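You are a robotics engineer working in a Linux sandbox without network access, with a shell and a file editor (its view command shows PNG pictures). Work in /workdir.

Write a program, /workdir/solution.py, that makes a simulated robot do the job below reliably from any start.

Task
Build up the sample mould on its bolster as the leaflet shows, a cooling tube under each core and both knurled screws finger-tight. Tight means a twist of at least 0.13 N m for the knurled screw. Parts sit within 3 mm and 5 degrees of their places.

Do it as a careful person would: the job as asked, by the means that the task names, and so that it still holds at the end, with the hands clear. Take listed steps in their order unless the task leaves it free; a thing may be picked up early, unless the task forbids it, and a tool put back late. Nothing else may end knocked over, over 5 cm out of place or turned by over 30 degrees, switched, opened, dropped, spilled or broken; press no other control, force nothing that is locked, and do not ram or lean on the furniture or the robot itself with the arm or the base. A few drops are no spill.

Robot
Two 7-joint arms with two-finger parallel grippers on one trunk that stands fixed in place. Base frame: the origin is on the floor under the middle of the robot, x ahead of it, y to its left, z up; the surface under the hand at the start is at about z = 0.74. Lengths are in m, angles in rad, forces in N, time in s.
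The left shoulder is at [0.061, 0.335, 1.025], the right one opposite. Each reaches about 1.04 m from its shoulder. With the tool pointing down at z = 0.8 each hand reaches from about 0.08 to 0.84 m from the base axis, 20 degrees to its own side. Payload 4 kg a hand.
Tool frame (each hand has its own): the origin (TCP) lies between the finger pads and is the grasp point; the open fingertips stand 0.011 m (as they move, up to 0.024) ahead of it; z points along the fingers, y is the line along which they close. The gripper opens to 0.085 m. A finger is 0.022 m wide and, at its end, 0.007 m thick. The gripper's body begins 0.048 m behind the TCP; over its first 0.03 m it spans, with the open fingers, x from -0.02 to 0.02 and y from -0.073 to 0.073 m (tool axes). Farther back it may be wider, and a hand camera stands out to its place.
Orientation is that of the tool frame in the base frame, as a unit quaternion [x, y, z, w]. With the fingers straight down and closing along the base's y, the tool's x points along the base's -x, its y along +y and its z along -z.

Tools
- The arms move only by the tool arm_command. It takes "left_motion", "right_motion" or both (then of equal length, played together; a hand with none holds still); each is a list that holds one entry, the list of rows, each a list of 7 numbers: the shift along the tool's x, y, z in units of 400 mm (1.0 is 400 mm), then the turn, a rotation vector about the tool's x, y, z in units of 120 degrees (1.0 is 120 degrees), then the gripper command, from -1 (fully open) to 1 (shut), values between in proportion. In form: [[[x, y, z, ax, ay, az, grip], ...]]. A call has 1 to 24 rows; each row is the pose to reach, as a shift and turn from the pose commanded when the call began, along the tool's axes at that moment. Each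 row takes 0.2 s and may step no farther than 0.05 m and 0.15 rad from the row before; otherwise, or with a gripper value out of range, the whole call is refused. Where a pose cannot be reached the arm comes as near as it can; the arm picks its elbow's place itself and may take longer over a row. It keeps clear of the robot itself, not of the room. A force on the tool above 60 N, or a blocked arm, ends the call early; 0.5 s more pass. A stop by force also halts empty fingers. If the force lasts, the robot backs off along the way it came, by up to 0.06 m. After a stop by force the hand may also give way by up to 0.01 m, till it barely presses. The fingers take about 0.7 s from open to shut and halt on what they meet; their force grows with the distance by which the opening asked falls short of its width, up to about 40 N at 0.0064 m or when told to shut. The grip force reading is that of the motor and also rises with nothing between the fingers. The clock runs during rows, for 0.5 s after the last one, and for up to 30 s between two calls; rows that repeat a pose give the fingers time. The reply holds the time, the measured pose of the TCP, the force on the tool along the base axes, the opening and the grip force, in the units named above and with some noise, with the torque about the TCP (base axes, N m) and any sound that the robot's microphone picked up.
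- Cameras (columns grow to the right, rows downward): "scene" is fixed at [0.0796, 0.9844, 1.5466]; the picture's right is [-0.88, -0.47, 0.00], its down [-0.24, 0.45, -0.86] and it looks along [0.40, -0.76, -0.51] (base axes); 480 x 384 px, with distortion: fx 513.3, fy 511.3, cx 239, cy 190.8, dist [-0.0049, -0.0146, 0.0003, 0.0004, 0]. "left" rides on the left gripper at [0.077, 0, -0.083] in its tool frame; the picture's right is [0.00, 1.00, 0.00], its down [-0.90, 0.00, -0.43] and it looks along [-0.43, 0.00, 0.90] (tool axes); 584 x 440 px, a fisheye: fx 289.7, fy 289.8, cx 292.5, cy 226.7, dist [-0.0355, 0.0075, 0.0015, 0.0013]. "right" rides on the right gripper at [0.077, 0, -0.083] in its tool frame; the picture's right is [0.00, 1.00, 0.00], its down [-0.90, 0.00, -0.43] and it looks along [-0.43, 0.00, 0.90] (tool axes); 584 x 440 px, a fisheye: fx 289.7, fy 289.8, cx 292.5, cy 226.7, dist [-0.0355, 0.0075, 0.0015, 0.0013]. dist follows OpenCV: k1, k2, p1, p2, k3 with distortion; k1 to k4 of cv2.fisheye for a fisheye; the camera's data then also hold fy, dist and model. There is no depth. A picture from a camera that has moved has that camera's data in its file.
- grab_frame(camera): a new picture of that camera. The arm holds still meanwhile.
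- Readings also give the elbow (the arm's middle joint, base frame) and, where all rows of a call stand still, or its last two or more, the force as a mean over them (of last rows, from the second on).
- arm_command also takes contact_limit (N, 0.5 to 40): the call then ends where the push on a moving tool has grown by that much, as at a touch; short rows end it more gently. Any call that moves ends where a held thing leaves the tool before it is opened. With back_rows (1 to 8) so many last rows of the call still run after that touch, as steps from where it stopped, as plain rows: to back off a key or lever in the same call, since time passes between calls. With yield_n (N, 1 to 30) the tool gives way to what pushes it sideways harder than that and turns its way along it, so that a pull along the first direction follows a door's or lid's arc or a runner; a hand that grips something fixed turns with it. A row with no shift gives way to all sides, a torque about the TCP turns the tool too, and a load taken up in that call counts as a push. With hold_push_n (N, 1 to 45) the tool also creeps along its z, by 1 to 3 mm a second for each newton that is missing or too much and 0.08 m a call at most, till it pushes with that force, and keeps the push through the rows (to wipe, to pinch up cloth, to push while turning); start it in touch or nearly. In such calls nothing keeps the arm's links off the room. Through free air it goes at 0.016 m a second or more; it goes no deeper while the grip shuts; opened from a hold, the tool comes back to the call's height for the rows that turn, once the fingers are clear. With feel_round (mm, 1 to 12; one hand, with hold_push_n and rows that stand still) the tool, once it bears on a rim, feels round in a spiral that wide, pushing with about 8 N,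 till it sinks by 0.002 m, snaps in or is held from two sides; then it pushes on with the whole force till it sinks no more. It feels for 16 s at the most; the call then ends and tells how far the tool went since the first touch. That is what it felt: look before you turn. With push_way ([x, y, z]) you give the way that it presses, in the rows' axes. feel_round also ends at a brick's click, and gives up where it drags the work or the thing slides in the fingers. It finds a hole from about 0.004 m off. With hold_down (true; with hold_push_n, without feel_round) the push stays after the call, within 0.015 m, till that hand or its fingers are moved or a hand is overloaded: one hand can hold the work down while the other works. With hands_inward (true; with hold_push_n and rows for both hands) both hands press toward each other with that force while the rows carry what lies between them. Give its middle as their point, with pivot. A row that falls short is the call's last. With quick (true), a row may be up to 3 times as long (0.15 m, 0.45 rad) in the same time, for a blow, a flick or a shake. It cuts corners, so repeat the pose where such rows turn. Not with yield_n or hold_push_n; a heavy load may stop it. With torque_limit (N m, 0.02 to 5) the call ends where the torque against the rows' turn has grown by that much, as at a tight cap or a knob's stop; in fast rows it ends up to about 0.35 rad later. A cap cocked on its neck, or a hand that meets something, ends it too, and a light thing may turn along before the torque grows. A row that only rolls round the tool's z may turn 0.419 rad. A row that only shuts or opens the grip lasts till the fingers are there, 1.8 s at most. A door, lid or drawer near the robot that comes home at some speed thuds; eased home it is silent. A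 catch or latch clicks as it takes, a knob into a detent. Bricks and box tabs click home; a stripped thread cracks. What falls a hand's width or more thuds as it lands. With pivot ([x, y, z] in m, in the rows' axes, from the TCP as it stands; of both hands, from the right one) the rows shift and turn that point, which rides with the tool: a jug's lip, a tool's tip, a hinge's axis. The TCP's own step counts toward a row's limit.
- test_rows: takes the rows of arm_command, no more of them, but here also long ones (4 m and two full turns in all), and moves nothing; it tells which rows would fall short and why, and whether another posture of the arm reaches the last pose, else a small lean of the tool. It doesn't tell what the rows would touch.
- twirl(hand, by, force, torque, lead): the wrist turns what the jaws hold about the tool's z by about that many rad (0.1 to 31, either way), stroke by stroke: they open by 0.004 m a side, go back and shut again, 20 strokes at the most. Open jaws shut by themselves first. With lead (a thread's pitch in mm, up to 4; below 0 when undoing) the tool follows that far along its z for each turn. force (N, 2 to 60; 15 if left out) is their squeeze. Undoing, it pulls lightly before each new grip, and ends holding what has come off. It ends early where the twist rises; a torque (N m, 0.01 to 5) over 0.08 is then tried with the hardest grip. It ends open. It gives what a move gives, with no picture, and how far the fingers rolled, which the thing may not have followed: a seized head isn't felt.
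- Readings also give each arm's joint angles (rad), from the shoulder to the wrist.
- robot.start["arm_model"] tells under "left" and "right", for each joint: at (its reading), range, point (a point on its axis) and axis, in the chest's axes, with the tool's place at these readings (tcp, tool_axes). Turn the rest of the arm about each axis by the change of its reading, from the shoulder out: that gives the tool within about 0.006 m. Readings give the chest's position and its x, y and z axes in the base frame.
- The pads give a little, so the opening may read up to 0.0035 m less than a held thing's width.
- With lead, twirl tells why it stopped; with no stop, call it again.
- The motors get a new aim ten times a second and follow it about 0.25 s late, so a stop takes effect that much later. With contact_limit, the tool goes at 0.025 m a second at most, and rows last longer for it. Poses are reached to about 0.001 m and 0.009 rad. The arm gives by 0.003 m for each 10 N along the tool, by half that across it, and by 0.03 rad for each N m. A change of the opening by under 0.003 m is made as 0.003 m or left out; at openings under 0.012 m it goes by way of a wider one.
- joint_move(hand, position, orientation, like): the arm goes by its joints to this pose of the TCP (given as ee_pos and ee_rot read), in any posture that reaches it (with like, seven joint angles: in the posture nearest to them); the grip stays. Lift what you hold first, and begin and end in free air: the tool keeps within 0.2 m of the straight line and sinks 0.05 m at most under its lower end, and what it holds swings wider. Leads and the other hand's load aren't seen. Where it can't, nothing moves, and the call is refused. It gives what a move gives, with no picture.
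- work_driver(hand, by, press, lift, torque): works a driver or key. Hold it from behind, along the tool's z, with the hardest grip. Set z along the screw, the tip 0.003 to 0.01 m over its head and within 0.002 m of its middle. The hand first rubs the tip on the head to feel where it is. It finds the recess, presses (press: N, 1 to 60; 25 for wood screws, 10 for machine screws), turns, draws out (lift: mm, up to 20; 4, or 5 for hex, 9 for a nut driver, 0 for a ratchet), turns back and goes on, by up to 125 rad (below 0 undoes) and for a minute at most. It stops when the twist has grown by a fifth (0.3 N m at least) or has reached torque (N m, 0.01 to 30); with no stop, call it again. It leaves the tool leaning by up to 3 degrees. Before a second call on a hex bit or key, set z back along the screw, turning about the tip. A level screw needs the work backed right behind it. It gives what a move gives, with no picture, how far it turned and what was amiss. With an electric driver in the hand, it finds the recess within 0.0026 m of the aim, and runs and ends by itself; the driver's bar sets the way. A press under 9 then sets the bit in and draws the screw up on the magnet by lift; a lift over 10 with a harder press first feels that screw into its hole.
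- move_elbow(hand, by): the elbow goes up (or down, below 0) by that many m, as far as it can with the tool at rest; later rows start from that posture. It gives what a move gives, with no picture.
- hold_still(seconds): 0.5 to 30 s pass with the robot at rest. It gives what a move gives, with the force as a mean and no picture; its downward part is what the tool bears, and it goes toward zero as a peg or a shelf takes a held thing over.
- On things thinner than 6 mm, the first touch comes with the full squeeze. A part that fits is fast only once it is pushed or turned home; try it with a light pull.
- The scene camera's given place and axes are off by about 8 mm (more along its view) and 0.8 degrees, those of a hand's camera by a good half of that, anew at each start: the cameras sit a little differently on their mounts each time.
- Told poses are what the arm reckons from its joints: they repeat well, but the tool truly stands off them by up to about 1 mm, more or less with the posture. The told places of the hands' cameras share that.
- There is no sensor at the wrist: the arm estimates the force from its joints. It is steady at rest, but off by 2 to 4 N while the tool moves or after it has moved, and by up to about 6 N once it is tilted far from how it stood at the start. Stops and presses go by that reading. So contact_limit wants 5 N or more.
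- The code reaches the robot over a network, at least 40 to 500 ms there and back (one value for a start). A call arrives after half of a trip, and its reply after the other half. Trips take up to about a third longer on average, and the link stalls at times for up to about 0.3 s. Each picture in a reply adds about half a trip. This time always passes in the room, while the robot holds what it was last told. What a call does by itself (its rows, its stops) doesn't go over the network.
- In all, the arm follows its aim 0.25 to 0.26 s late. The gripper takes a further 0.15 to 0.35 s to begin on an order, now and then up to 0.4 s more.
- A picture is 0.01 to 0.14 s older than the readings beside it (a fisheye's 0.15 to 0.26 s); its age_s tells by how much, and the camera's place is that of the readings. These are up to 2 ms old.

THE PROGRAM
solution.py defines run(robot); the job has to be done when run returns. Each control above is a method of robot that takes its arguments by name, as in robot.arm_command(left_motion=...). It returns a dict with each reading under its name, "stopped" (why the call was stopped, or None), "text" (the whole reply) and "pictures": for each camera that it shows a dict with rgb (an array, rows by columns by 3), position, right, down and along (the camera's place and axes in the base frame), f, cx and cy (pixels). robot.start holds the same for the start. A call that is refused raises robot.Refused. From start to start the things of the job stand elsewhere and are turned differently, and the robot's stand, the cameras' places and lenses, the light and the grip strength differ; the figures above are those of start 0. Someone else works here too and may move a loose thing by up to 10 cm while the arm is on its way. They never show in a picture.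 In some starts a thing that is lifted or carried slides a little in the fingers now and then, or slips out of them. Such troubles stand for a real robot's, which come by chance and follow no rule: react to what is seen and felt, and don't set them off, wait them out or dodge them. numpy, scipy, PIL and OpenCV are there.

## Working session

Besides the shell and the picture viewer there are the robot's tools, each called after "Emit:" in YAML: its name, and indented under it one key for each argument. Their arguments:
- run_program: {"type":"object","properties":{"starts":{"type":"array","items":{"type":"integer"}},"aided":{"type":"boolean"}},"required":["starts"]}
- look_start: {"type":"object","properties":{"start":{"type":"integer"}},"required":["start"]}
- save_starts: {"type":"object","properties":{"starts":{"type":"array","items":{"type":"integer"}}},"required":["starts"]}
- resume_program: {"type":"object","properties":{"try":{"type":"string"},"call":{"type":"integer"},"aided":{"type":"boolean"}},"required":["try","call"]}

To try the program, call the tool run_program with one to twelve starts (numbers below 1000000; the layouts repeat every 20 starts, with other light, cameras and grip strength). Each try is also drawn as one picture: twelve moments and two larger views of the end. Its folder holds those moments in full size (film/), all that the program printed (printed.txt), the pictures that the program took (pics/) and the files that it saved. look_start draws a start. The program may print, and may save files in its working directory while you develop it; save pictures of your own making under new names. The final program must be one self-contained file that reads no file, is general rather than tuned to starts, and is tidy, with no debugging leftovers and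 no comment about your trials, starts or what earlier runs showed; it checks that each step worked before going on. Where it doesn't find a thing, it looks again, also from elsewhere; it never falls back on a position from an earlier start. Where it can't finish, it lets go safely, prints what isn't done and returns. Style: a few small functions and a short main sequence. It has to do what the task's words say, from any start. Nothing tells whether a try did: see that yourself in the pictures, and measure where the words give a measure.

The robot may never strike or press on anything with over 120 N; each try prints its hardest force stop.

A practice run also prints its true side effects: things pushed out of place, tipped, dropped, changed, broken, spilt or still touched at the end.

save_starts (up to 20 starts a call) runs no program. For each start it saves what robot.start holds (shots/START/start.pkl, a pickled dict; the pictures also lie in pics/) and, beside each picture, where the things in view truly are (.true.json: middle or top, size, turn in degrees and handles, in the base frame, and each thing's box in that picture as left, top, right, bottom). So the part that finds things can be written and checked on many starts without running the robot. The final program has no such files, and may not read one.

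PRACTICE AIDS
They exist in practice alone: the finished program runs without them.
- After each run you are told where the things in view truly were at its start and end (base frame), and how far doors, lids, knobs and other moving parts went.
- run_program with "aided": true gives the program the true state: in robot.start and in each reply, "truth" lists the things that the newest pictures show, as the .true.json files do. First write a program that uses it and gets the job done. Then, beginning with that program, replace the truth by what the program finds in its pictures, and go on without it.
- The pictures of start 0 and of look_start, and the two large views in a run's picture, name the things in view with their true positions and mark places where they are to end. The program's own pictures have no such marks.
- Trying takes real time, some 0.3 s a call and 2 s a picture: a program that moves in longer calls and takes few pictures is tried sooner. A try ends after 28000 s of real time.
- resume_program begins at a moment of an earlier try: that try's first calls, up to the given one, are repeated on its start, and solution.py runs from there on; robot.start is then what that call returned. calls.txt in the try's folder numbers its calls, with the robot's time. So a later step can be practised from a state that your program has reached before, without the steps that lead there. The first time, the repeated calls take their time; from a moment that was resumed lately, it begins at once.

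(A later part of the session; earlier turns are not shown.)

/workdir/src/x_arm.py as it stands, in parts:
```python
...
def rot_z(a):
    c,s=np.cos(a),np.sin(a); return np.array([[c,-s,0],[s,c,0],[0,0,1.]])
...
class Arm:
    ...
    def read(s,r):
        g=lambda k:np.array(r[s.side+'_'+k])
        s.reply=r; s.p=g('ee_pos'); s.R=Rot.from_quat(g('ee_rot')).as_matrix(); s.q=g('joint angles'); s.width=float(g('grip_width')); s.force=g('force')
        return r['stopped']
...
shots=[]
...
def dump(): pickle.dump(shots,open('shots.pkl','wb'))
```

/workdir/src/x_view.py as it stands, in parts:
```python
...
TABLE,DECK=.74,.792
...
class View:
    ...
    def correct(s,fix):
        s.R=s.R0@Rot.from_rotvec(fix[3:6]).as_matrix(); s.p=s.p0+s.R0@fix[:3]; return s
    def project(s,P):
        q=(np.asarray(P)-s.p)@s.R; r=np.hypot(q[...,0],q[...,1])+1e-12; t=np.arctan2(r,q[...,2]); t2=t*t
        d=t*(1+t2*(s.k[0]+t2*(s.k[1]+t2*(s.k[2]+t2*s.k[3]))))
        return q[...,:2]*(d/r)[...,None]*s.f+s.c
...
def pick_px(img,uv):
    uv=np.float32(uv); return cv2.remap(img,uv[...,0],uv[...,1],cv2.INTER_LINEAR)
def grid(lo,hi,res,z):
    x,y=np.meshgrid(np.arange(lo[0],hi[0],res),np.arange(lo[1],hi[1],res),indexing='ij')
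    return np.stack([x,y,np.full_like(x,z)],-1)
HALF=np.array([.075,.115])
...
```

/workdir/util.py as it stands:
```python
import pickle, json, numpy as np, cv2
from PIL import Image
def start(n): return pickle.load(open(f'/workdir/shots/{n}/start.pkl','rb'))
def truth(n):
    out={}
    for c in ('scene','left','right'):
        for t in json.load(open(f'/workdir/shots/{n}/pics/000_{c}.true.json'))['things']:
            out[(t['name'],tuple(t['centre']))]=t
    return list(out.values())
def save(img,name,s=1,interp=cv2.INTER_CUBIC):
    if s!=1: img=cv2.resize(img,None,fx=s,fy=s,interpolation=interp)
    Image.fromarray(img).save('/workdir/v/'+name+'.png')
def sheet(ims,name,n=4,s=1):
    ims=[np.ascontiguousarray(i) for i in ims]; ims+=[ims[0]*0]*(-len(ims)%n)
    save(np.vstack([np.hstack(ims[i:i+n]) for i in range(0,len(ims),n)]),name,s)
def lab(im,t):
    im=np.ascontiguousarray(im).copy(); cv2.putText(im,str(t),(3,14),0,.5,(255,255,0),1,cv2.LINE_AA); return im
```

Emit:
run_program:
  starts: [10,11,12,13,14,15,16,17,18,19]
  aided: true

```text
start 10: the program ran to its end; ended at 133 s after 65 calls; force stops 0; side effects: none; picture: runs/008_start10/film.png
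truly, at the start (base frame, m): brass cooling tube middle [0.637, 0.239, 0.765], turned -80.0 degrees; mould core middle [0.639, 0.384, 0.766], turned 110.0 degrees; bronze stripper ring middle [0.329, -0.344, 0.746], turned 85.0 degrees; brass cooling tube middle [0.343, 0.141, 0.765], turned 63.0 degrees; mould core middle [0.331, 0.289, 0.766], turned 105.0 degrees; bronze stripper ring middle [0.499, -0.366, 0.746], turned 74.0 degrees; brass cooling tube middle [0.329, 0.031, 0.765], turned -74.0 degrees; mould core middle [0.644, -0.041, 0.766], turned 54.0 degrees; bronze stripper ring middle [0.64, -0.342, 0.746], turned -104.0 degrees; brass cooling tube middle [0.356, 0.107, 0.765], turned 145.0 degrees; mould core middle [0.381, 0.028, 0.766], turned 78.0 degrees; bronze stripper ring middle [0.309, -0.278, 0.746], turned -74.0 degrees; keeper bar middle [0.513, 0.28, 0.746], turned -89.0 degrees; keeper bar middle [0.515, -0.263, 0.746], turned 167.0 degrees; copper sprue puller middle [0.562, -0.198, 0.764], turned -166.0 degrees; thick guide pillar middle [0.708, -0.318, 0.784], turned -67.0 degrees
truly, at the end (base frame, m): brass cooling tube middle [0.637, 0.239, 0.765], turned -80.0 degrees; mould core middle [0.639, 0.384, 0.766], turned 110.0 degrees; bronze stripper ring middle [0.329, -0.344, 0.746], turned 85.0 degrees; brass cooling tube middle [0.343, 0.141, 0.765], turned 63.0 degrees; mould core middle [0.331, 0.289, 0.766], turned 105.0 degrees; bronze stripper ring middle [0.499, -0.366, 0.746], turned 74.0 degrees; brass cooling tube middle [0.329, 0.031, 0.765], turned -74.0 degrees; mould core middle [0.644, -0.041, 0.766], turned 54.0 degrees; bronze stripper ring middle [0.64, -0.342, 0.746], turned -104.0 degrees; brass cooling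 tube middle [0.356, 0.107, 0.765], turned 145.0 degrees; mould core middle [0.381, 0.028, 0.766], turned 78.0 degrees; bronze stripper ring middle [0.309, -0.278, 0.746], turned -74.0 degrees; keeper bar middle [0.513, 0.28, 0.746], turned -89.0 degrees; keeper bar middle [0.515, -0.263, 0.746], turned 167.0 degrees; copper sprue puller middle [0.562, -0.198, 0.764], turned -166.0 degrees; thick guide pillar middle [0.708, -0.318, 0.784], turned -67.0 degrees

start 11: the program ran to its end; ended at 136 s after 65 calls; force stops 0; side effects: none; picture: runs/008_start11/film.png
truly, at the start (base frame, m): brass cooling tube middle [0.573, 0.301, 0.765], turned 7.0 degrees; mould core middle [0.633, 0.149, 0.766], turned 60.0 degrees; bronze stripper ring middle [0.462, -0.02, 0.746], turned -163.0 degrees; brass cooling tube middle [0.508, 0.104, 0.765], turned -90.0 degrees; mould core middle [0.768, -0.028, 0.766], turned 85.0 degrees; bronze stripper ring middle [0.802, -0.329, 0.746], turned -80.0 degrees; brass cooling tube middle [0.636, 0.218, 0.765], turned -130.0 degrees; mould core middle [0.554, 0.155, 0.766], turned 166.0 degrees; bronze stripper ring middle [0.58, -0.541, 0.746], turned 27.0 degrees; brass cooling tube middle [0.448, 0.263, 0.765], turned -49.0 degrees; mould core middle [0.485, 0.378, 0.766], turned 100.0 degrees; bronze stripper ring middle [0.735, -0.373, 0.746], turned -109.0 degrees; keeper bar middle [0.715, 0.4, 0.746], turned 121.0 degrees; keeper bar middle [0.624, -0.306, 0.746], turned -91.0 degrees; copper sprue puller middle [0.497, -0.178, 0.764], turned 149.0 degrees; thick guide pillar middle [0.55, -0.274, 0.784], turned -24.0 degrees
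truly, at the end (base frame, m): brass cooling tube middle [0.573, 0.301, 0.765], turned 7.0 degrees; mould core middle [0.633, 0.149, 0.766], turned 60.0 degrees; bronze stripper ring middle [0.462, -0.02, 0.746], turned -163.0 degrees; brass cooling tube middle [0.508, 0.104, 0.765], turned -90.0 degrees; mould core middle [0.768, -0.028, 0.766], turned 85.0 degrees; bronze stripper ring middle [0.802, -0.329, 0.746], turned -80.0 degrees; brass cooling tube middle [0.636, 0.218, 0.765], turned -130.0 degrees; mould core middle [0.554, 0.155, 0.766], turned 166.0 degrees; bronze stripper ring middle [0.58, -0.541, 0.746], turned 27.0 degrees; brass cooling tube middle [0.448, 0.263, 0.765], turned -49.0 degrees; mould core middle [0.485, 0.378, 0.766], turned 100.0 degrees; bronze stripper ring middle [0.735, -0.373, 0.746], turned -109.0 degrees; keeper bar middle [0.715, 0.4, 0.746], turned 121.0 degrees; keeper bar middle [0.624, -0.306, 0.746], turned -91.0 degrees; copper sprue puller middle [0.497, -0.178, 0.764], turned 149.0 degrees; thick guide pillar middle [0.55, -0.274, 0.784], turned -24.0 degrees

start 12: the program ran to its end; ended at 130 s after 65 calls; force stops 0; side effects: none; picture: runs/008_start12/film.png
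truly, at the start (base frame, m): brass cooling tube middle [0.773, 0.064, 0.765], turned -160.0 degrees; mould core middle [0.638, 0.269, 0.766], turned -135.0 degrees; bronze stripper ring middle [0.798, -0.379, 0.746], turned -98.0 degrees; brass cooling tube middle [0.581, 0.267, 0.765], turned 70.0 degrees; mould core middle [0.624, 0.363, 0.766], turned -102.0 degrees; bronze stripper ring middle [0.616, -0.29, 0.746], turned -67.0 degrees; brass cooling tube middle [0.487, 0.102, 0.765], turned -139.0 degrees; mould core middle [0.55, 0.12, 0.766], turned 102.0 degrees; bronze stripper ring middle [0.485, -0.076, 0.746], turned -16.0 degrees; brass cooling tube middle [0.859, 0.202, 0.765], turned 74.0 degrees; mould core middle [0.464, 0.254, 0.766], turned -130.0 degrees; bronze stripper ring middle [0.724, -0.296, 0.746], turned -45.0 degrees; keeper bar middle [0.703, 0.286, 0.746], turned -87.0 degrees; keeper bar middle [0.706, -0.159, 0.746], turned 20.0 degrees; copper sprue puller middle [0.514, 0.035, 0.764], turned -8.0 degrees; thick guide pillar middle [0.648, -0.429, 0.784], turned 20.0 degrees
truly, at the end (base frame, m): brass cooling tube middle [0.773, 0.064, 0.765], turned -160.0 degrees; mould core middle [0.638, 0.269, 0.766], turned -135.0 degrees; bronze stripper ring middle [0.798, -0.379, 0.746], turned -98.0 degrees; brass cooling tube middle [0.581, 0.267, 0.765], turned 70.0 degrees; bronze stripper ring middle [0.616, -0.29, 0.746], turned -67.0 degrees; brass cooling tube middle [0.487, 0.102, 0.765], turned -139.0 degrees; mould core middle [0.55, 0.12, 0.766], turned 102.0 degrees; bronze stripper ring middle [0.485, -0.076, 0.746], turned -16.0 degrees; brass cooling tube middle [0.859, 0.202, 0.765], turned 74.0 degrees;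 mould core middle [0.464, 0.254, 0.766], turned -130.0 degrees; bronze stripper ring middle [0.724, -0.296, 0.746], turned -45.0 degrees; keeper bar middle [0.703, 0.286, 0.746], turned -87.0 degrees; keeper bar middle [0.706, -0.159, 0.746], turned 20.0 degrees; copper sprue puller middle [0.514, 0.035, 0.764], turned -8.0 degrees; thick guide pillar middle [0.648, -0.429, 0.784], turned 20.0 degrees; thin guide pillar middle [0.659, -0.357, 0.784], turned -25.0 degrees

start 13: the program ran to its end; ended at 125 s after 65 calls; force stops 0; side effects: none; picture: runs/008_start13/film.png
truly, at the start (base frame, m): brass cooling tube middle [0.63, 0.101, 0.765], turned 97.0 degrees; mould core middle [0.338, 0.222, 0.766], turned 11.0 degrees; bronze stripper ring middle [0.317, -0.153, 0.746], turned -123.0 degrees; brass cooling tube middle [0.39, 0.169, 0.765], turned -140.0 degrees; mould core middle [0.559, 0.265, 0.766], turned -123.0 degrees; bronze stripper ring middle [0.507, -0.275, 0.746], turned 80.0 degrees; brass cooling tube middle [0.602, 0.058, 0.765], turned 8.0 degrees; mould core middle [0.486, 0.463, 0.766], turned 143.0 degrees; bronze stripper ring middle [0.46, -0.352, 0.746], turned 75.0 degrees; brass cooling tube middle [0.511, 0.312, 0.765], turned -162.0 degrees; mould core middle [0.332, 0.308, 0.766], turned 74.0 degrees; bronze stripper ring middle [0.326, -0.294, 0.746], turned -85.0 degrees; keeper bar middle [0.725, 0.325, 0.746], turned 24.0 degrees; keeper bar middle [0.585, -0.224, 0.746], turned -88.0 degrees; copper sprue puller middle [0.433, -0.011, 0.764], turned -107.0 degrees; thick guide pillar middle [0.333, -0.352, 0.784], turned -38.0 degrees
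truly, at the end (base frame, m): brass cooling tube middle [0.63, 0.101, 0.765], turned 97.0 degrees; mould core middle [0.338, 0.222, 0.766], turned 11.0 degrees; bronze stripper ring middle [0.317, -0.153, 0.746], turned -123.0 degrees; brass cooling tube middle [0.39, 0.169, 0.765], turned -140.0 degrees; mould core middle [0.559, 0.265, 0.766], turned -123.0 degrees; bronze stripper ring middle [0.507, -0.275, 0.746], turned 80.0 degrees; brass cooling tube middle [0.602, 0.058, 0.765], turned 8.0 degrees; mould core middle [0.486, 0.463, 0.766], turned 143.0 degrees; bronze stripper ring middle [0.46, -0.352, 0.746], turned 75.0 degrees; brass cooling tube middle [0.511, 0.312, 0.765], turned -162.0 degrees; mould core middle [0.332, 0.308, 0.766], turned 74.0 degrees; bronze stripper ring middle [0.326, -0.294, 0.746], turned -85.0 degrees; keeper bar middle [0.725, 0.325, 0.746], turned 24.0 degrees; keeper bar middle [0.585, -0.224, 0.746], turned -88.0 degrees; copper sprue puller middle [0.433, -0.011, 0.764], turned -107.0 degrees; thick guide pillar middle [0.333, -0.352, 0.784], turned -38.0 degrees

start 14: the program ran to its end; ended at 118 s after 65 calls; force stops 0; side effects: none; picture: runs/008_start14/film.png
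truly, at the start (base frame, m): brass cooling tube middle [0.39, 0.287, 0.765], turned -27.0 degrees; mould core middle [0.464, 0.392, 0.766], turned 10.0 degrees; bronze stripper ring middle [0.611, -0.198, 0.746], turned 135.0 degrees; brass cooling tube middle [0.393, 0.348, 0.765], turned 149.0 degrees; mould core middle [0.297, 0.18, 0.766], turned -17.0 degrees; bronze stripper ring middle [0.31, -0.492, 0.746], turned 141.0 degrees; brass cooling tube middle [0.283, 0.368, 0.765], turned -111.0 degrees; mould core middle [0.409, 0.21, 0.766], turned 102.0 degrees; bronze stripper ring middle [0.426, -0.401, 0.746], turned -159.0 degrees; brass cooling tube middle [0.454, 0.343, 0.765], turned -121.0 degrees; mould core middle [0.676, 0.354, 0.766], turned 32.0 degrees; bronze stripper ring middle [0.543, -0.319, 0.746], turned -94.0 degrees; keeper bar middle [0.524, 0.268, 0.746], turned 2.0 degrees; keeper bar middle [0.329, -0.048, 0.746], turned -66.0 degrees; copper sprue puller middle [0.53, -0.149, 0.764], turned 157.0 degrees; thick guide pillar middle [0.68, -0.32, 0.784], turned -174.0 degrees
truly, at the end (base frame, m): brass cooling tube middle [0.39, 0.287, 0.765], turned -27.0 degrees; mould core middle [0.464, 0.392, 0.766], turned 10.0 degrees; bronze stripper ring middle [0.611, -0.198, 0.746], turned 135.0 degrees; brass cooling tube middle [0.393, 0.348, 0.765], turned 149.0 degrees; mould core middle [0.297, 0.18, 0.766], turned -17.0 degrees; bronze stripper ring middle [0.31, -0.492, 0.746], turned 141.0 degrees; brass cooling tube middle [0.283, 0.368, 0.765], turned -111.0 degrees; mould core middle [0.409, 0.21, 0.766], turned 102.0 degrees; bronze stripper ring middle [0.426, -0.401, 0.746], turned -159.0 degrees; brass cooling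 tube middle [0.454, 0.343, 0.765], turned -121.0 degrees; mould core middle [0.676, 0.354, 0.766], turned 32.0 degrees; bronze stripper ring middle [0.543, -0.319, 0.746], turned -94.0 degrees; keeper bar middle [0.524, 0.268, 0.746], turned 2.0 degrees; keeper bar middle [0.329, -0.048, 0.746], turned -66.0 degrees; copper sprue puller middle [0.53, -0.149, 0.764], turned 157.0 degrees; thick guide pillar middle [0.68, -0.32, 0.784], turned -174.0 degrees

start 15: the program ran to its end; ended at 120 s after 65 calls; force stops 0; side effects: none; picture: runs/008_start15/film.png
truly, at the start (base frame, m): brass cooling tube middle [0.505, 0.136, 0.765], turned -128.0 degrees; mould core middle [0.446, -0.071, 0.766], turned 134.0 degrees; bronze stripper ring middle [0.692, -0.31, 0.746], turned 138.0 degrees; brass cooling tube middle [0.584, 0.312, 0.765], turned -69.0 degrees; mould core middle [0.406, 0.009, 0.766], turned -36.0 degrees; bronze stripper ring middle [0.53, -0.343, 0.746], turned -17.0 degrees; brass cooling tube middle [0.693, 0.348, 0.765], turned -6.0 degrees; mould core middle [0.536, 0.293, 0.766], turned 131.0 degrees; bronze stripper ring middle [0.681, -0.149, 0.746], turned -141.0 degrees; brass cooling tube middle [0.612, 0.168, 0.765], turned 145.0 degrees; mould core middle [0.441, 0.107, 0.766], turned -111.0 degrees; bronze stripper ring middle [0.456, -0.555, 0.746], turned -96.0 degrees; keeper bar middle [0.576, 0.22, 0.746], turned -2.0 degrees; keeper bar middle [0.566, -0.24, 0.746], turned 3.0 degrees; copper sprue puller middle [0.386, -0.324, 0.764], turned 143.0 degrees; thick guide pillar middle [0.627, -0.305, 0.784], turned -30.0 degrees
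truly, at the end (base frame, m): brass cooling tube middle [0.505, 0.136, 0.765], turned -128.0 degrees; mould core middle [0.446, -0.071, 0.766], turned 134.0 degrees; bronze stripper ring middle [0.692, -0.31, 0.746], turned 138.0 degrees; brass cooling tube middle [0.584, 0.312, 0.765], turned -69.0 degrees; mould core middle [0.406, 0.009, 0.766], turned -36.0 degrees; bronze stripper ring middle [0.53, -0.343, 0.746], turned -17.0 degrees; brass cooling tube middle [0.693, 0.348, 0.765], turned -6.0 degrees; mould core middle [0.536, 0.293, 0.766], turned 131.0 degrees; bronze stripper ring middle [0.681, -0.149, 0.746], turned -141.0 degrees; brass cooling tube middle [0.612, 0.168, 0.765], turned 145.0 degrees; mould core middle [0.441, 0.107, 0.766], turned -111.0 degrees; bronze stripper ring middle [0.456, -0.555, 0.746], turned -96.0 degrees; keeper bar middle [0.576, 0.22, 0.746], turned -2.0 degrees; keeper bar middle [0.566, -0.24, 0.746], turned 3.0 degrees; copper sprue puller middle [0.386, -0.324, 0.764], turned 143.0 degrees; thick guide pillar middle [0.627, -0.305, 0.784], turned -30.0 degrees

start 16: the program ran to its end; ended at 126 s after 65 calls; force stops 0; side effects: none; picture: runs/008_start16/film.png
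truly, at the start (base frame, m): brass cooling tube middle [0.549, 0.244, 0.765], turned 125.0 degrees; mould core middle [0.576, 0.166, 0.766], turned -16.0 degrees; bronze stripper ring middle [0.585, -0.33, 0.746], turned 104.0 degrees; brass cooling tube middle [0.446, 0.23, 0.746], turned -76.0 degrees; mould core middle [0.477, 0.195, 0.766], turned -52.0 degrees; bronze stripper ring middle [0.28, -0.23, 0.746], turned 26.0 degrees; brass cooling tube middle [0.662, 0.287, 0.765], turned 114.0 degrees; mould core middle [0.281, 0.269, 0.766], turned 79.0 degrees; bronze stripper ring middle [0.482, -0.302, 0.746], turned -85.0 degrees; brass cooling tube middle [0.617, 0.236, 0.765], turned -103.0 degrees; mould core middle [0.288, 0.175, 0.766], turned -11.0 degrees; bronze stripper ring middle [0.468, -0.393, 0.746], turned 164.0 degrees; keeper bar middle [0.329, 0.045, 0.746], turned -82.0 degrees; keeper bar middle [0.493, -0.221, 0.746], turned 3.0 degrees; copper sprue puller middle [0.304, -0.156, 0.764], turned 174.0 degrees; thick guide pillar middle [0.474, -0.465, 0.784], turned 153.0 degrees
truly, at the end (base frame, m): brass cooling tube middle [0.549, 0.244, 0.765], turned 125.0 degrees; mould core middle [0.576, 0.166, 0.766], turned -16.0 degrees; bronze stripper ring middle [0.585, -0.33, 0.746], turned 104.0 degrees; brass cooling tube middle [0.446, 0.23, 0.746], turned -76.0 degrees; mould core middle [0.477, 0.195, 0.766], turned -52.0 degrees; bronze stripper ring middle [0.28, -0.23, 0.746], turned 26.0 degrees; brass cooling tube middle [0.662, 0.287, 0.765], turned 114.0 degrees; mould core middle [0.281, 0.269, 0.766], turned 79.0 degrees; bronze stripper ring middle [0.482, -0.302, 0.746], turned -85.0 degrees; brass cooling tube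 middle [0.617, 0.236, 0.765], turned -103.0 degrees; mould core middle [0.288, 0.175, 0.766], turned -11.0 degrees; bronze stripper ring middle [0.468, -0.393, 0.746], turned 164.0 degrees; keeper bar middle [0.329, 0.045, 0.746], turned -82.0 degrees; keeper bar middle [0.493, -0.221, 0.746], turned 3.0 degrees; copper sprue puller middle [0.304, -0.156, 0.764], turned 174.0 degrees; thick guide pillar middle [0.474, -0.465, 0.784], turned 153.0 degrees

start 17: the program ran to its end; ended at 144 s after 65 calls; force stops 0; side effects: none; picture: runs/008_start17/film.png
truly, at the start (base frame, m): brass cooling tube middle [0.56, 0.367, 0.765], turned 102.0 degrees; mould core middle [0.562, 0.464, 0.766], turned -144.0 degrees; bronze stripper ring middle [0.754, -0.265, 0.746], turned 43.0 degrees; brass cooling tube middle [0.784, 0.325, 0.765], turned -37.0 degrees; mould core middle [0.473, 0.107, 0.766], turned -12.0 degrees; bronze stripper ring middle [0.464, -0.007, 0.746], turned -70.0 degrees; brass cooling tube middle [0.53, 0.556, 0.765], turned 176.0 degrees; mould core middle [0.772, 0.372, 0.766], turned -137.0 degrees; bronze stripper ring middle [0.604, -0.303, 0.746], turned 118.0 degrees; brass cooling tube middle [0.616, 0.431, 0.765], turned -79.0 degrees; mould core middle [0.462, 0.52, 0.766], turned -172.0 degrees; bronze stripper ring middle [0.706, -0.397, 0.746], turned -75.0 degrees; keeper bar middle [0.669, 0.305, 0.746], turned -69.0 degrees; keeper bar middle [0.68, -0.126, 0.746], turned 14.0 degrees; copper sprue puller middle [0.419, -0.228, 0.764], turned 10.0 degrees; thick guide pillar middle [0.688, -0.236, 0.784], turned -95.0 degrees
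truly, at the end (base frame, m): brass cooling tube middle [0.56, 0.367, 0.765], turned 102.0 degrees; mould core middle [0.562, 0.464, 0.766], turned -144.0 degrees; bronze stripper ring middle [0.754, -0.265, 0.746], turned 43.0 degrees; brass cooling tube middle [0.784, 0.325, 0.765], turned -37.0 degrees; mould core middle [0.473, 0.107, 0.766], turned -12.0 degrees; bronze stripper ring middle [0.464, -0.007, 0.746], turned -70.0 degrees; brass cooling tube middle [0.53, 0.556, 0.765], turned 176.0 degrees; mould core middle [0.772, 0.372, 0.766], turned -137.0 degrees; bronze stripper ring middle [0.604, -0.303, 0.746], turned 118.0 degrees; brass cooling tube middle [0.616, 0.431, 0.765], turned -79.0 degrees; mould core middle [0.462, 0.52, 0.766], turned -172.0 degrees; bronze stripper ring middle [0.706, -0.397, 0.746], turned -75.0 degrees; keeper bar middle [0.669, 0.305, 0.746], turned -69.0 degrees; keeper bar middle [0.68, -0.126, 0.746], turned 14.0 degrees; copper sprue puller middle [0.419, -0.228, 0.764], turned 10.0 degrees; thick guide pillar middle [0.688, -0.236, 0.784], turned -95.0 degrees

start 18: the program ran to its end; ended at 135 s after 65 calls; force stops 0; side effects: none; picture: runs/008_start18/film.png
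truly, at the start (base frame, m): brass cooling tube middle [0.403, 0.103, 0.765], turned -147.0 degrees; mould core middle [0.574, 0.133, 0.766], turned -121.0 degrees; bronze stripper ring middle [0.384, -0.096, 0.746], turned 25.0 degrees; brass cooling tube middle [0.386, 0.062, 0.765], turned -138.0 degrees; mould core middle [0.511, 0.224, 0.766], turned -56.0 degrees; bronze stripper ring middle [0.475, -0.489, 0.746], turned -38.0 degrees; brass cooling tube middle [0.457, 0.166, 0.765], turned -4.0 degrees; mould core middle [0.51, 0.109, 0.766], turned 1.0 degrees; bronze stripper ring middle [0.6, -0.41, 0.746], turned -22.0 degrees; brass cooling tube middle [0.378, -0.019, 0.765], turned 79.0 degrees; mould core middle [0.336, 0.039, 0.766], turned -30.0 degrees; bronze stripper ring middle [0.344, -0.54, 0.746], turned -87.0 degrees; keeper bar middle [0.494, 0.419, 0.746], turned -14.0 degrees; keeper bar middle [0.572, -0.297, 0.746], turned -17.0 degrees; copper sprue puller middle [0.329, -0.402, 0.764], turned 4.0 degrees; thick guide pillar middle [0.386, -0.193, 0.784], turned -52.0 degrees
truly, at the end (base frame, m): brass cooling tube middle [0.403, 0.103, 0.765], turned -147.0 degrees; mould core middle [0.574, 0.133, 0.766], turned -121.0 degrees; bronze stripper ring middle [0.384, -0.096, 0.746], turned 25.0 degrees; brass cooling tube middle [0.386, 0.062, 0.765], turned -138.0 degrees; mould core middle [0.511, 0.224, 0.766], turned -56.0 degrees; bronze stripper ring middle [0.475, -0.489, 0.746], turned -38.0 degrees; brass cooling tube middle [0.457, 0.166, 0.765], turned -4.0 degrees; mould core middle [0.51, 0.109, 0.766], turned 1.0 degrees; bronze stripper ring middle [0.6, -0.41, 0.746], turned -22.0 degrees; brass cooling tube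 middle [0.378, -0.019, 0.765], turned 79.0 degrees; mould core middle [0.336, 0.039, 0.766], turned -30.0 degrees; bronze stripper ring middle [0.344, -0.54, 0.746], turned -87.0 degrees; keeper bar middle [0.494, 0.419, 0.746], turned -14.0 degrees; keeper bar middle [0.572, -0.297, 0.746], turned -17.0 degrees; copper sprue puller middle [0.329, -0.402, 0.764], turned 4.0 degrees; thick guide pillar middle [0.386, -0.193, 0.784], turned -52.0 degrees

start 19: the program ran to its end; ended at 123 s after 65 calls; force stops 0; side effects: none; picture: runs/008_start19/film.png
truly, at the start (base frame, m): brass cooling tube middle [0.688, 0.345, 0.765], turned 57.0 degrees; mould core middle [0.532, 0.53, 0.766], turned 14.0 degrees; bronze stripper ring middle [0.435, -0.068, 0.746], turned 4.0 degrees; brass cooling tube middle [0.637, 0.467, 0.765], turned 138.0 degrees; mould core middle [0.441, 0.086, 0.766], turned -142.0 degrees; bronze stripper ring middle [0.702, -0.204, 0.746], turned 6.0 degrees; brass cooling tube middle [0.389, 0.203, 0.765], turned 7.0 degrees; mould core middle [0.512, 0.332, 0.766], turned -122.0 degrees; bronze stripper ring middle [0.704, -0.141, 0.746], turned -88.0 degrees; brass cooling tube middle [0.385, 0.371, 0.765], turned -57.0 degrees; mould core middle [0.579, 0.411, 0.766], turned -83.0 degrees; bronze stripper ring middle [0.639, -0.37, 0.746], turned 34.0 degrees; keeper bar middle [0.626, 0.273, 0.746], turned 3.0 degrees; keeper bar middle [0.556, -0.162, 0.746], turned 3.0 degrees; copper sprue puller middle [0.423, -0.12, 0.764], turned 101.0 degrees; thick guide pillar middle [0.384, -0.265, 0.784], turned -12.0 degrees
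truly, at the end (base frame, m): brass cooling tube middle [0.688, 0.345, 0.765], turned 57.0 degrees; mould core middle [0.532, 0.53, 0.766], turned 14.0 degrees; bronze stripper ring middle [0.435, -0.068, 0.746], turned 4.0 degrees; brass cooling tube middle [0.637, 0.467, 0.765], turned 138.0 degrees; mould core middle [0.441, 0.086, 0.766], turned -142.0 degrees; bronze stripper ring middle [0.702, -0.204, 0.746], turned 6.0 degrees; brass cooling tube middle [0.389, 0.203, 0.765], turned 7.0 degrees; mould core middle [0.512, 0.332, 0.766], turned -122.0 degrees; bronze stripper ring middle [0.704, -0.141, 0.746], turned -88.0 degrees; brass cooling tube middle [0.385, 0.371, 0.765], turned -57.0 degrees; mould core middle [0.579, 0.411, 0.766], turned -83.0 degrees; bronze stripper ring middle [0.639, -0.37, 0.746], turned 34.0 degrees; keeper bar middle [0.626, 0.273, 0.746], turned 3.0 degrees; keeper bar middle [0.556, -0.162, 0.746], turned 3.0 degrees; copper sprue puller middle [0.423, -0.12, 0.764], turned 101.0 degrees; thick guide pillar middle [0.384, -0.265, 0.784], turned -12.0 degrees
```

```bash
cd /workdir; cat >> util.py <<'EOF'
import glob
def survey(n):
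    return pickle.load(open(glob.glob(f'/workdir/runs/00[78]_start{n}/shots.pkl')[0],'rb'))
def all_truth(n):
    out={}
    for t in truth(n): out[(t['name'],tuple(t['centre']))]=t
    for s in survey(n):
        for t in s['truth']: out[(t['name'],tuple(t['centre']))]=t
    return list(out.values())
EOF
cat > src/x_cal.py <<'EOF'
def on_deck(pose,xy,z=DECK):
    xy=np.asarray(xy,float); return np.concatenate([xy@rot_z(pose[2])[:2,:2].T+pose[:2],np.full(xy.shape[:-1]+(1,),z)],-1)
def outline():
    u,v=np.linspace(-.068,.068,18),np.linspace(-.108,.108,28)
    P=[(s*HALF[0],t) for s in (1,-1) for t in v]+[(t,s*HALF[1]) for s in (1,-1) for t in u]
    N=[(s,0) for s in (1,-1) for t in v]+[(0,s) for s in (1,-1) for t in u]
    return np.array(P),np.array(N,float)
def find_outline(view,pose,reach):
    P,N=outline(); uv=view.project(on_deck(pose,P)); t=view.project(on_deck(pose,P+1e-3*N[:,::-1]*[-1,1]))-uv
    n=t[:,::-1]*[1,-1]; n/=np.linalg.norm(n,axis=1)[:,None]
    n*=np.sign(np.sum(n*(view.project(on_deck(pose,P+1e-3*N))-uv),1))[:,None]
    s=np.arange(-reach-2,reach+2.01,.25); line=uv[:,None]+s[:,None]*n[:,None]
    g=-ndi.gaussian_filter1d(pick_px(view.rgb[...,[0,2]].min(-1),line),3,axis=1,order=1)*4
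    i=g[:,8:-8].argmax(1)+8; k=np.arange(len(P)); a,b,c=g[k,i-2],g[k,i],g[k,i+2]
    at=s[i]+.25*np.clip((a-c)/(a-2*b+c-1e-6),-2,2)
    ok=(b>6)&(pick_px(view.clear,line).min(1)>.99)
    return P[ok],(uv+at[:,None]*n)[ok],n[ok]
def calibrate(views,pose,free=False):
    x=np.r_[np.zeros(6),pose,np.zeros(len(views)),0]
    for reach in (14,6,3,2):
        seen=[find_outline(v.correct(x[:6]),x[6:9],reach) for v in views]
        def misfit(x):
            r=[np.sum((v.correct(x[:6]).project(on_deck(x[6:9],P,DECK+x[-1]))-uv)*n,1)+bias for v,(P,uv,n),bias in zip(views,seen,x[9:])]
            return np.concatenate(r+[x[:3]/.01,x[3:6]/.03,x[9:-1]*2,x[-1:]*(1e2 if free else 1e5)])
        fit=least_squares(misfit,x,loss='cauchy',f_scale=reach/6,x_scale='jac'); x=fit.x
    for v in views: v.correct(x[:6])
    i=np.cumsum([0]+[len(s[0]) for s in seen])
    return x,[(b-a,np.median(abs(fit.fun[a:b])) if b>a else 0) for a,b in zip(i,i[1:])]
EOF
cat > t2.py <<'EOF'
for f in ('x_arm','x_view','x_cal'): exec(open(f'src/{f}.py').read())
from util import *
np.set_printoptions(precision=1,suppress=True,linewidth=200)
out={}
for n in range(20):
    S=survey(n); b=S[0]['b']
    for side in ('left','right'):
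        V=[View(s['pic']) for s in S if s['hand']==side and np.hypot(*(np.array(s['pic']['position'][:2])-b[:2]))<.29]
        t=time.time(); x,r=calibrate(V,b); x2,_=calibrate(V,b,True)
        out[n,side]=x
        print(n,side[0],x[:6]*1e3,x[6:9]*1e3,'dz %.1f'%(x2[-1]*1e3),'bias %.2f'%x[9:-1].mean(),' '.join('%.2f'%b for a,b in r))
pickle.dump(out,open('cal.pkl','wb'))
print(time.time()-t,[a for a,b in r])
EOF
python t2.py
```

```text
0 l [-3.3 -1.6  5.2 -4.2  3.2  1.1] [ 620.9 -118.9    0.8] dz 1.0 bias 0.46 0.11 0.15 0.16 0.16 0.06 0.11 0.09 0.14 0.11
0 r [ -0.7  -4.5   3.3 -10.3  -0.1  -5.4] [ 620.  -118.1    2.4] dz 5.6 bias 0.36 0.16 0.14 0.16 0.09 0.12 0.19 0.09 0.08 0.13
1 l [-0.2 -2.8 10.1  0.1  3.   5.3] [568.9 -20.5  -0.5] dz 8.8 bias 0.33 0.09 0.12 0.39 0.18 0.09 0.16 0.11 0.14 0.20
1 r [-0.5  0.5  6.   5.2  5.4  3.1] [569.  -18.8  -0.2] dz 0.8 bias 0.29 0.07 0.18 0.12 0.11 0.11 0.12 0.10 0.08 0.10
2 l [-2.1 -3.3  1.   3.9 -2.8 -1.2] [ 570.4 -119.5   -2.6] dz -1.7 bias 0.09 0.10 0.12 0.08 0.14 0.38 0.10 0.14 0.12 0.12
2 r [-5.  -3.8 -5.7 -8.5  6.2  2.3] [ 571.7 -119.6    1.6] dz 0.6 bias 0.21 0.20 0.13 0.11 0.12 0.14 0.16 0.11 0.13 0.11
3 l [-3.9 -0.1 -3.5  3.5 -3.1  3.1] [620.3 -69.7  -3. ] dz 2.3 bias 0.41 0.12 0.10 0.22 0.14 0.16 0.12 0.07 0.12 0.11
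3 r [-1.8  0.  -1.4 -2.2 -3.3 -3.4] [621.6 -68.5   0.2] dz 11.0 bias 0.47 0.26 0.25 0.12 0.29 0.13 0.21 0.14 0.08 0.12
4 l [ 1.9 -5.1 -1.7 -5.3 10.7  2. ] [520.5 -69.   -0.1] dz 6.4 bias 0.30 0.14 0.13 0.27 0.27 0.14 0.16 0.18 0.33 0.15
4 r [ 4.   4.  -2.4 -4.7  1.4  0.5] [520.6 -68.4   0.6] dz -1.8 bias 0.23 0.12 0.21 0.16 0.09 0.17 0.10 0.14 0.16 0.11
5 l [-6.4 -7.1  6.9 -3.3  5.9  0.6] [419.5  29.9  -1.6] dz 2.1 bias 0.11 0.09 0.09 0.11 0.18 0.15 0.12 0.13 0.11 0.11
5 r [-4.8  1.1 11.5 -5.   5.   9.9] [421.1  30.6   0.9] dz 0.3 bias 0.34 0.09 0.07 0.14 0.33 0.11 0.08 0.14 0.13 0.09
6 l [ 0.3  0.6 -1.9 -7.4  1.1  7.4] [519.4  29.4  -2.3] dz 0.9 bias 0.46 0.10 0.17 0.14 0.19 0.31 0.10 0.08 0.10 0.11
6 r [ 1.3  0.1 -0.2 -5.  -4.6 -2.6] [520.8  28.2  -0.9] dz -2.5 bias 0.45 0.17 0.28 0.20 0.25 0.21 0.11 0.11 0.12 0.07
7 l [-1.3 -7.6  1.6 -1.5 16.1  8.2] [571.4 -69.3   2.3] dz 2.9 bias 0.16 0.16 0.07 0.38 0.15 0.11 0.13 0.13 0.12 0.18
7 r [ -3.7  -1.    7.  -12.8  11.3  -3.8] [571.5 -69.4  -0.1] dz -0.8 bias 0.38 0.11 0.10 0.19 0.28 0.19 0.14 0.16 0.14 0.10
8 l [-2.  -3.5  9.1 -4.5  6.2  1.3] [569.8  30.9   0.8] dz 5.6 bias 0.33 0.10 0.06 0.32 0.28 0.10 0.13 0.10 0.12 0.11
8 r [ 4.2  3.3 -0.4 -8.   6.9  3.5] [569.1  30.9   1. ] dz -1.0 bias 0.16 0.12 0.12 0.18 0.14 0.09 0.16 0.11 0.09 0.12
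9 l [-2.4 -4.2 -3.7 -3.3 -2.3  2.4] [ 570.5 -119.4   -1.4] dz -4.3 bias 0.08 0.07 0.06 0.10 0.08 0.53 0.10 0.12 0.23 0.10
9 r [  0.1  -1.3 -10.8   4.3  -3.4   0.9] [ 571.1 -118.8    0.6] dz -7.4 bias 0.29 0.15 0.12 0.23 0.13 0.17 0.10 0.14 0.12 0.09
10 l [ 3.1 -0.4 -7.9 -2.6 -0.3 -0.6] [519.6 -20.4   0.8] dz 0.2 bias 0.15 0.12 0.11 0.20 0.15 0.14 0.10 0.11 0.14 0.11
10 r [ 4.8  4.4 -6.4 -1.7  3.9  0.4] [520.4 -21.8  -1.2] dz 1.0 bias 0.27 0.08 0.05 0.08 0.11 0.09 0.09 0.11 0.11 0.15
11 l [ 3.9  0.8  4.7  2.  -3.6 -3.2] [620.4 -69.5  -0.3] dz 1.8 bias 0.26 0.12 0.16 0.07 0.12 0.16 0.08 0.08 0.14 0.13
11 r [ 4.3 -2.9 -0.   4.3  4.2 -4.1] [621.2 -70.2  -1.2] dz -0.4 bias 0.20 0.09 0.07 0.09 0.11 0.18 0.13 0.10 0.07 0.10
12 l [ 0.  -5.9 18.3 -2.4 -0.  -0.6] [670.2  30.5   0.9] dz 2.5 bias 0.22 0.11 0.22 0.16 0.15 0.34 0.10 0.09 0.09 0.10
12 r [-1.  -1.   6.8 -0.1 -3.7  3.2] [670.4  29.6  -1.3] dz 1.3 bias 0.38 0.19 0.14 0.19 0.20 0.11 0.12 0.15 0.10 0.13
13 l [-2.6  1.1  6.  -1.5  8.   3.1] [519.7  30.3  -2.5] dz 2.4 bias 0.38 0.11 0.08 0.22 0.54 0.54 0.14 0.23 0.17 0.11
13 r [ 0.  -2.3  7.1  4.1  4.5 -2.8] [519.1  31.3  -0.1] dz 19.3 bias 0.26 0.12 0.51 0.18 0.22 0.12 0.13 0.16 0.10 0.07
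14 l [-0.7 -1.9  3.3  0.9  8.4 -3. ] [470.2  30.1   1.9] dz 6.9 bias 0.16 0.07 0.29 0.27 0.13 0.13 0.12 0.11 0.13 0.14
14 r [ 2.7  4.9  1.8 -1.2  2.   6.4] [468.3  30.9  -0.3] dz 2.2 bias 0.44 0.11 0.07 0.18 0.07 0.26 0.13 0.10 0.14 0.08
15 l [-0.1  1.4  3.3 -1.1 -1.   1.4] [570.7 -21.4  -2. ] dz 30.0 bias 0.42 0.12 0.53 1.00 0.08 0.12 0.09 0.08 0.16 0.19
15 r [-1.2 -3.5 -0.3  0.4 -0.9 12.1] [571.5 -21.5  -2.9] dz -2.1 bias 0.40 0.09 0.07 1.18 0.22 0.29 0.14 0.17 0.19 0.11
16 l [-1.8  0.   9.8  2.7 13.2  3.4] [471.1 -18.6   1.3] dz 19.5 bias 0.48 0.09 0.21 1.06 0.17 0.13 0.09 0.13 0.17 0.12
16 r [ 1.4  0.9 -1.8 -5.4  4.7 -2. ] [471.8 -18.7   0.2] dz 0.1 bias 0.47 0.26 0.19 0.16 0.23 0.13 0.11 0.14 0.09 0.10
17 l [ 0.9  4.1 -2.   0.8 12.1 11.4] [621.   80.   -0.5] dz 0.7 bias 0.45 0.14 0.06 0.10 0.11 0.26 0.11 0.11 0.15 0.18
17 r [  2.6   7.6  -5.7   2.2 -11.1   2.5] [620.5  80.   -1.4] dz 2.7 bias 0.28 0.11 0.21 0.11 0.09 0.24 0.12 0.14 0.10 0.12
18 l [ 7.2 -2.1 -9.6  8.  -5.7  1.9] [519.8 -70.2   0.9] dz 1.4 bias 0.18 0.11 0.11 0.20 0.22 0.16 0.08 0.15 0.10 0.10
18 r [-3.2  3.7  6.   9.5  0.1  3.4] [519.3 -71.6   0.6] dz 1.8 bias 0.19 0.14 0.12 0.31 0.17 0.21 0.15 0.10 0.11 0.12
19 l [ 1.2 -0.6  0.8 -9.8  8.4 -3.3] [569.6  30.1  -0.6] dz 10.7 bias 0.31 0.15 0.20 0.52 0.12 0.12 0.09 0.08 0.12 0.12
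19 r [-3.7  1.3 -7.4 -4.7 -0.9  0.7] [568.6  30.   -3.9] dz 0.9 bias 0.16 0.09 0.07 0.24 0.28 0.24 0.11 0.13 0.16 0.16
0.7074751853942871 [np.int64(35), np.int64(48), np.int64(92), np.int64(92), np.int64(82), np.int64(87), np.int64(87), np.int64(86), np.int64(88)]
```

```bash
cd /workdir; cat > t3.py <<'EOF'
for f in ('x_arm','x_view','x_cal'): exec(open(f'src/{f}.py').read())
from util import *
np.set_printoptions(precision=1,suppress=True,linewidth=200)
cal=pickle.load(open('cal.pkl','rb'))
for n in (0,1,3,7,9,12,13,15,16,18):
    S=survey(n); b=S[0]['b']
    for side in ('left','right'):
        x0=cal[n,side]
        V=[View(s['pic'],x0[:6]) for s in S if s['hand']==side and np.hypot(*(np.array(s['pic']['position'][:2])-b[:2]))<.29]
        seen=[find_outline(v,x0[6:9],3) for v in V]; f0=V[0].f.copy(); c0=V[0].c.copy(); k0=V[0].k.copy()
        def mis(x,free):
            r=[]
            for j,(v,(P,uv,nn)) in enumerate(zip(V,seen)):
                v.f=f0*(1+x[0]); v.c=c0+x[1:3]*1e3; v.k=k0+[x[3],0,0,0]
                r.append(np.sum((v.correct(x0[:6]+x[5+6*j:11+6*j]).project(on_deck(x0[6:9],P))-uv)*nn,1)+x[4])
            return np.concatenate(r+[x[:4]*free,x[5:]*10])
        o=[least_squares(mis,np.zeros(5+6*len(V)),loss='cauchy',f_scale=.3,x_scale='jac',args=(fr,)) for fr in (1e5,np.array([1,1,1,1e5]))]
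        print(n,side[0],'cost %.1f %.1f'%(o[0].cost,o[1].cost),'df,dc',o[1].x[:3]*1e3,'view dz',o[0].x[7::6]*1e3,'age',S[3]['pic']['age_s'])
EOF
python t3.py
```

```text
0 l cost 5.3 5.2 df,dc [2.6 0.9 0.2] view dz [ 0.9 -1.  -0.9  0.8  2.7  0.6  0.1 -0.1  0.1] age 0.203
0 r cost 5.6 5.4 df,dc [ 2.1 -1.6  2.4] view dz [ 0.6  1.5 -0.7  0.1  0.5  0.3  0.3 -0.2  0.1] age 0.203
1 l cost 5.7 5.6 df,dc [2.  0.8 1.3] view dz [ 0.2 -1.1  0.6  0.3  1.1 -0.5 -0.1  0.3  0.2] age 0.195
1 r cost 5.6 5.6 df,dc [-1.1 -1.   0.4] view dz [-1.3 -0.6  0.2 -0.1 -0.3  0.2  0.6  0.4  0.3] age 0.195
3 l cost 5.4 5.3 df,dc [1.2 1.1 1.2] view dz [ 0.7  2.1 -0.1  0.2  1.2  0.4  0.2  0.3  0. ] age 0.233
3 r cost 6.0 5.9 df,dc [-3.6 -1.5  0.5] view dz [ 0.1  0.9 -0.2  0.6  1.6  0.4  0.2 -0.   0. ] age 0.233
7 l cost 6.9 6.9 df,dc [ 4.5 -0.2  0.4] view dz [0.7 0.5 1.4 0.8 2.4 0.8 0.7 0.5 0.5] age 0.187
7 r cost 4.9 4.7 df,dc [ 3.5 -0.7  1.9] view dz [0.  1.4 0.6 0.  0.8 0.8 0.9 0.8 0.7] age 0.187
9 l cost 6.0 6.0 df,dc [ 2.2  0.4 -0. ] view dz [ 0.3 -0.3 -0.2 -0.3  1.5 -0.1 -0.3 -0.2 -0.1] age 0.174
9 r cost 6.3 6.2 df,dc [ 4.1 -1.3  1.6] view dz [-0.5  2.1 -0.1 -0.4 -0.   0.6  0.5  0.2  0.4] age 0.174
12 l cost 4.4 4.4 df,dc [1.4 0.4 0.4] view dz [ 1.9  0.4  1.6  1.9 -0.   0.7  0.8  1.   0.5] age 0.247
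12 r cost 4.6 4.5 df,dc [ 0.  -0.6  1.4] view dz [ 0.7 -0.9  0.7  0.2  1.4  0.5  0.7  0.4  0.3] age 0.247
13 l cost 6.5 6.4 df,dc [1.5 0.8 0.9] view dz [-0.7 -0.2  0.5  0.8  1.9 -0.1  0.3 -0.1  0.1] age 0.208
13 r cost 5.3 5.2 df,dc [ 1.9 -1.2  1.4] view dz [ 1.3 -1.7 -0.8 -0.4 -0.9  0.1  0.1 -0.4 -0. ] age 0.208
15 l cost 5.3 5.3 df,dc [1.2 0.9 1.2] view dz [-0.1  2.2  1.5  1.3  2.   1.4  1.2  1.5  1.4] age 0.258
15 r cost 5.3 5.2 df,dc [ 1.8 -1.   1.2] view dz [ 0.2 -1.6  0.5  0.2  0.5  0.5  0.4  0.5  0.9] age 0.258
16 l cost 5.0 4.9 df,dc [0.5 0.8 1.2] view dz [ 0.8  0.4  1.4 -0.5  2.1  1.1  1.2  1.6  1.1] age 0.226
16 r cost 4.8 4.7 df,dc [-4.4 -1.5  0.5] view dz [0.8 0.7 0.5 0.2 0.3 0.5 0.8 0.3 0.6] age 0.226
18 l cost 6.7 6.7 df,dc [3.3 0.5 0.4] view dz [ 3.2 -1.9 -1.1 -0.8  0.8 -0.4 -0.4  0.1 -0.2] age 0.236
18 r cost 5.9 5.8 df,dc [ 4.5 -1.2  1.4] view dz [-0.2 -0.5  0.2 -1.3  0.4 -0.3 -0.1  0.1 -0.4] age 0.236
```

```bash
cd /workdir; cat > t4.py <<'EOF'
for f in ('x_arm','x_view','x_cal'): exec(open(f'src/{f}.py').read())
from util import *
from collections import defaultdict,Counter
np.set_printoptions(precision=2,suppress=True,linewidth=200)
cal=pickle.load(open('cal.pkl','rb'))
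D=defaultdict(list); names=Counter(); ex={}
for n in range(20):
    S=survey(n); T=all_truth(n); b=cal[n,'left'][6:9]
    for t in T: names[t['name']]+=1; ex.setdefault(t['name'],(t,b))
    for s in S:
        if s['tag']!='survey': continue
        v=View(s['pic'],cal[n,s['hand']][:6]); L=np.log(v.rgb+8); F=np.dstack([L[...,0]-L[...,1],L[...,2]-L[...,1],L[...,1]])
        G=grid(b[:2]+[-.2,-.48],b[:2]+[.2,.48],.01,TABLE); uv=v.project(G); f=pick_px(F,uv)[(pick_px(v.clear,uv)>.99)&(np.linalg.norm(G-v.p,axis=-1)<.5)]
        f=f[f[:,0]<-.15]; m=np.median(f,0); D['tablemed'].append(m); D['table']+=list(f[::10]-m)
        for t in T:
            c=np.array(t['centre']); nm=t['name']
            if np.hypot(*(c-v.p)[:2])>.25: continue
            for tag,r,z in {'brass cooling tube':[('top',.004,.79),('mid',0,.765)],'mould core':[('top',.006,.791),('mid',0,.765)],'bronze stripper ring':[('top',.017,.752)],'keeper bar':[('top',.014,.752)],'copper sprue puller':[('top',.006,.788),('mid',0,.765)],'thick guide pillar':[('top',.003,.828),('mid',0,.79)],'knurled screw':[('mid',.002,.75)]}.get(nm,[]):
                a=np.arange(6); uv=v.project(np.c_[c[0]+r*np.cos(a),c[1]+r*np.sin(a),z+0*a])[None]
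                if pick_px(v.clear,uv).min()>.99: D[nm+' '+tag]+=list(pick_px(F,uv)[0]-m)
        uv=v.project(on_deck(b,[(0,.06),(0,-.06),(.05,-.09),(-.05,.09)]))[None]
        if pick_px(v.clear,uv).min()>.99: D['deck']+=list(pick_px(F,uv)[0]-m)
print(names)
for k,a in D.items(): print('%-26s'%k,*np.percentile(a,[2,15,50,85,98],axis=0).T)
for k,(t,b) in ex.items(): print({a:c for a,c in t.items() if a!='box'},b)
EOF
python t4.py
```

```text
Counter({'brass cooling tube': 80, 'mould core': 80, 'bronze stripper ring': 80, 'keeper bar': 40, 'copper sprue puller': 20, 'thick guide pillar': 20, 'thin guide pillar': 8, 'knurled screw': 5})
tablemed                   [-0.37 -0.34 -0.3  -0.26 -0.21] [-0.18 -0.15 -0.11 -0.08 -0.02] [4.82 4.91 5.02 5.14 5.23]
table                      [-0.07 -0.04  0.    0.04  0.13] [-0.03 -0.02  0.    0.02  0.29] [-0.8  -0.19  0.    0.07  0.14]
brass cooling tube top     [0.08 0.22 0.33 0.43 0.49] [-0.76 -0.51 -0.3  -0.15 -0.02] [-0.54 -0.24 -0.02  0.15  0.31]
brass cooling tube mid     [0.11 0.16 0.22 0.37 0.47] [-0.85 -0.77 -0.65 -0.51 -0.25] [-0.81 -0.62 -0.51 -0.35  0.03]
mould core mid             [0.16 0.21 0.27 0.3  0.32] [0.03 0.07 0.1  0.13 0.15] [-0.14 -0.01  0.22  0.44  0.6 ]
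mould core top             [0.24 0.28 0.29 0.31 0.34] [0.03 0.1  0.12 0.14 0.17] [0.14 0.23 0.39 0.56 0.67]
bronze stripper ring top   [0.3  0.41 0.6  0.69 0.72] [-0.36 -0.33 -0.27 -0.17 -0.03] [-0.22 -0.12  0.1   0.34  0.47]
keeper bar top             [0.26 0.28 0.3  0.31 0.33] [0.14 0.15 0.16 0.18 0.19] [-0.78 -0.71 -0.54 -0.35 -0.22]
deck                       [0.26 0.28 0.3  0.32 0.34] [0.05 0.1  0.13 0.14 0.16] [0.12 0.24 0.45 0.6  0.69]
copper sprue puller top    [0.26 0.37 0.65 0.84 0.89] [-0.41 -0.36 -0.25 -0.07  0.06] [-0.47 -0.31  0.04  0.42  0.55]
copper sprue puller mid    [0.39 0.49 0.6  0.82 0.96] [-0.65 -0.57 -0.43 -0.23 -0.02] [-1.21 -1.02 -0.85  0.12  0.35]
thick guide pillar top     [0.23 0.28 0.3  0.32 0.34] [0.02 0.1  0.12 0.14 0.18] [0.11 0.24 0.4  0.57 0.62]
thick guide pillar mid     [-0.12 -0.04  0.07  0.29  0.41] [-0.13 -0.06 -0.03  0.04  0.14] [-0.41 -0.32 -0.23 -0.02  0.48]
knurled screw mid          [0.17 0.23 0.26 0.28 0.3 ] [0.1  0.13 0.14 0.16 0.17] [-0.37 -0.07  0.15  0.33  0.51]
{'name': 'brass cooling tube', 'centre': [0.571, 0.192, 0.765], 'size': [0.013, 0.013, 0.05], 'yaw': 74.0, 'tilt': 0, 'foot_top_z': [0.74, 0.79]} [ 0.62 -0.12  0.  ]
{'name': 'mould core', 'centre': [0.651, 0.156, 0.766], 'size': [0.032, 0.032, 0.051], 'yaw': 110.0, 'tilt': 0, 'foot_top_z': [0.74, 0.791]} [ 0.62 -0.12  0.  ]
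{'name': 'bronze stripper ring', 'centre': [0.654, -0.462, 0.746], 'size': [0.04, 0.04, 0.012], 'yaw': 179.0, 'tilt': 0, 'foot_top_z': [0.74, 0.752]} [ 0.62 -0.12  0.  ]
{'name': 'keeper bar', 'centre': [0.727, 0.102, 0.746], 'size': [0.144, 0.044, 0.012], 'yaw': -97.0, 'tilt': 0, 'foot_top_z': [0.74, 0.752]} [ 0.62 -0.12  0.  ]
{'name': 'copper sprue puller', 'centre': [0.441, -0.318, 0.764], 'size': [0.018, 0.018, 0.048], 'yaw': -69.0, 'tilt': 0, 'foot_top_z': [0.74, 0.788]} [ 0.62 -0.12  0.  ]
{'name': 'thick guide pillar', 'centre': [0.437, -0.378, 0.784], 'size': [0.026, 0.026, 0.088], 'yaw': -44.0, 'tilt': 0, 'foot_top_z': [0.74, 0.828]} [ 0.62 -0.12  0.  ]
{'name': 'thin guide pillar', 'centre': [0.536, -0.4, 0.784], 'size': [0.022, 0.022, 0.088], 'yaw': 4.0, 'tilt': 0, 'foot_top_z': [0.74, 0.828]} [ 0.57 -0.02 -0.  ]
{'name': 'knurled screw', 'centre': [0.687, -0.132, 0.749], 'size': [0.02, 0.02, 0.031], 'yaw': 165.0, 'tilt': 73, 'foot_top_z': [0.734, 0.763]} [ 0.57 -0.02 -0.  ]
```

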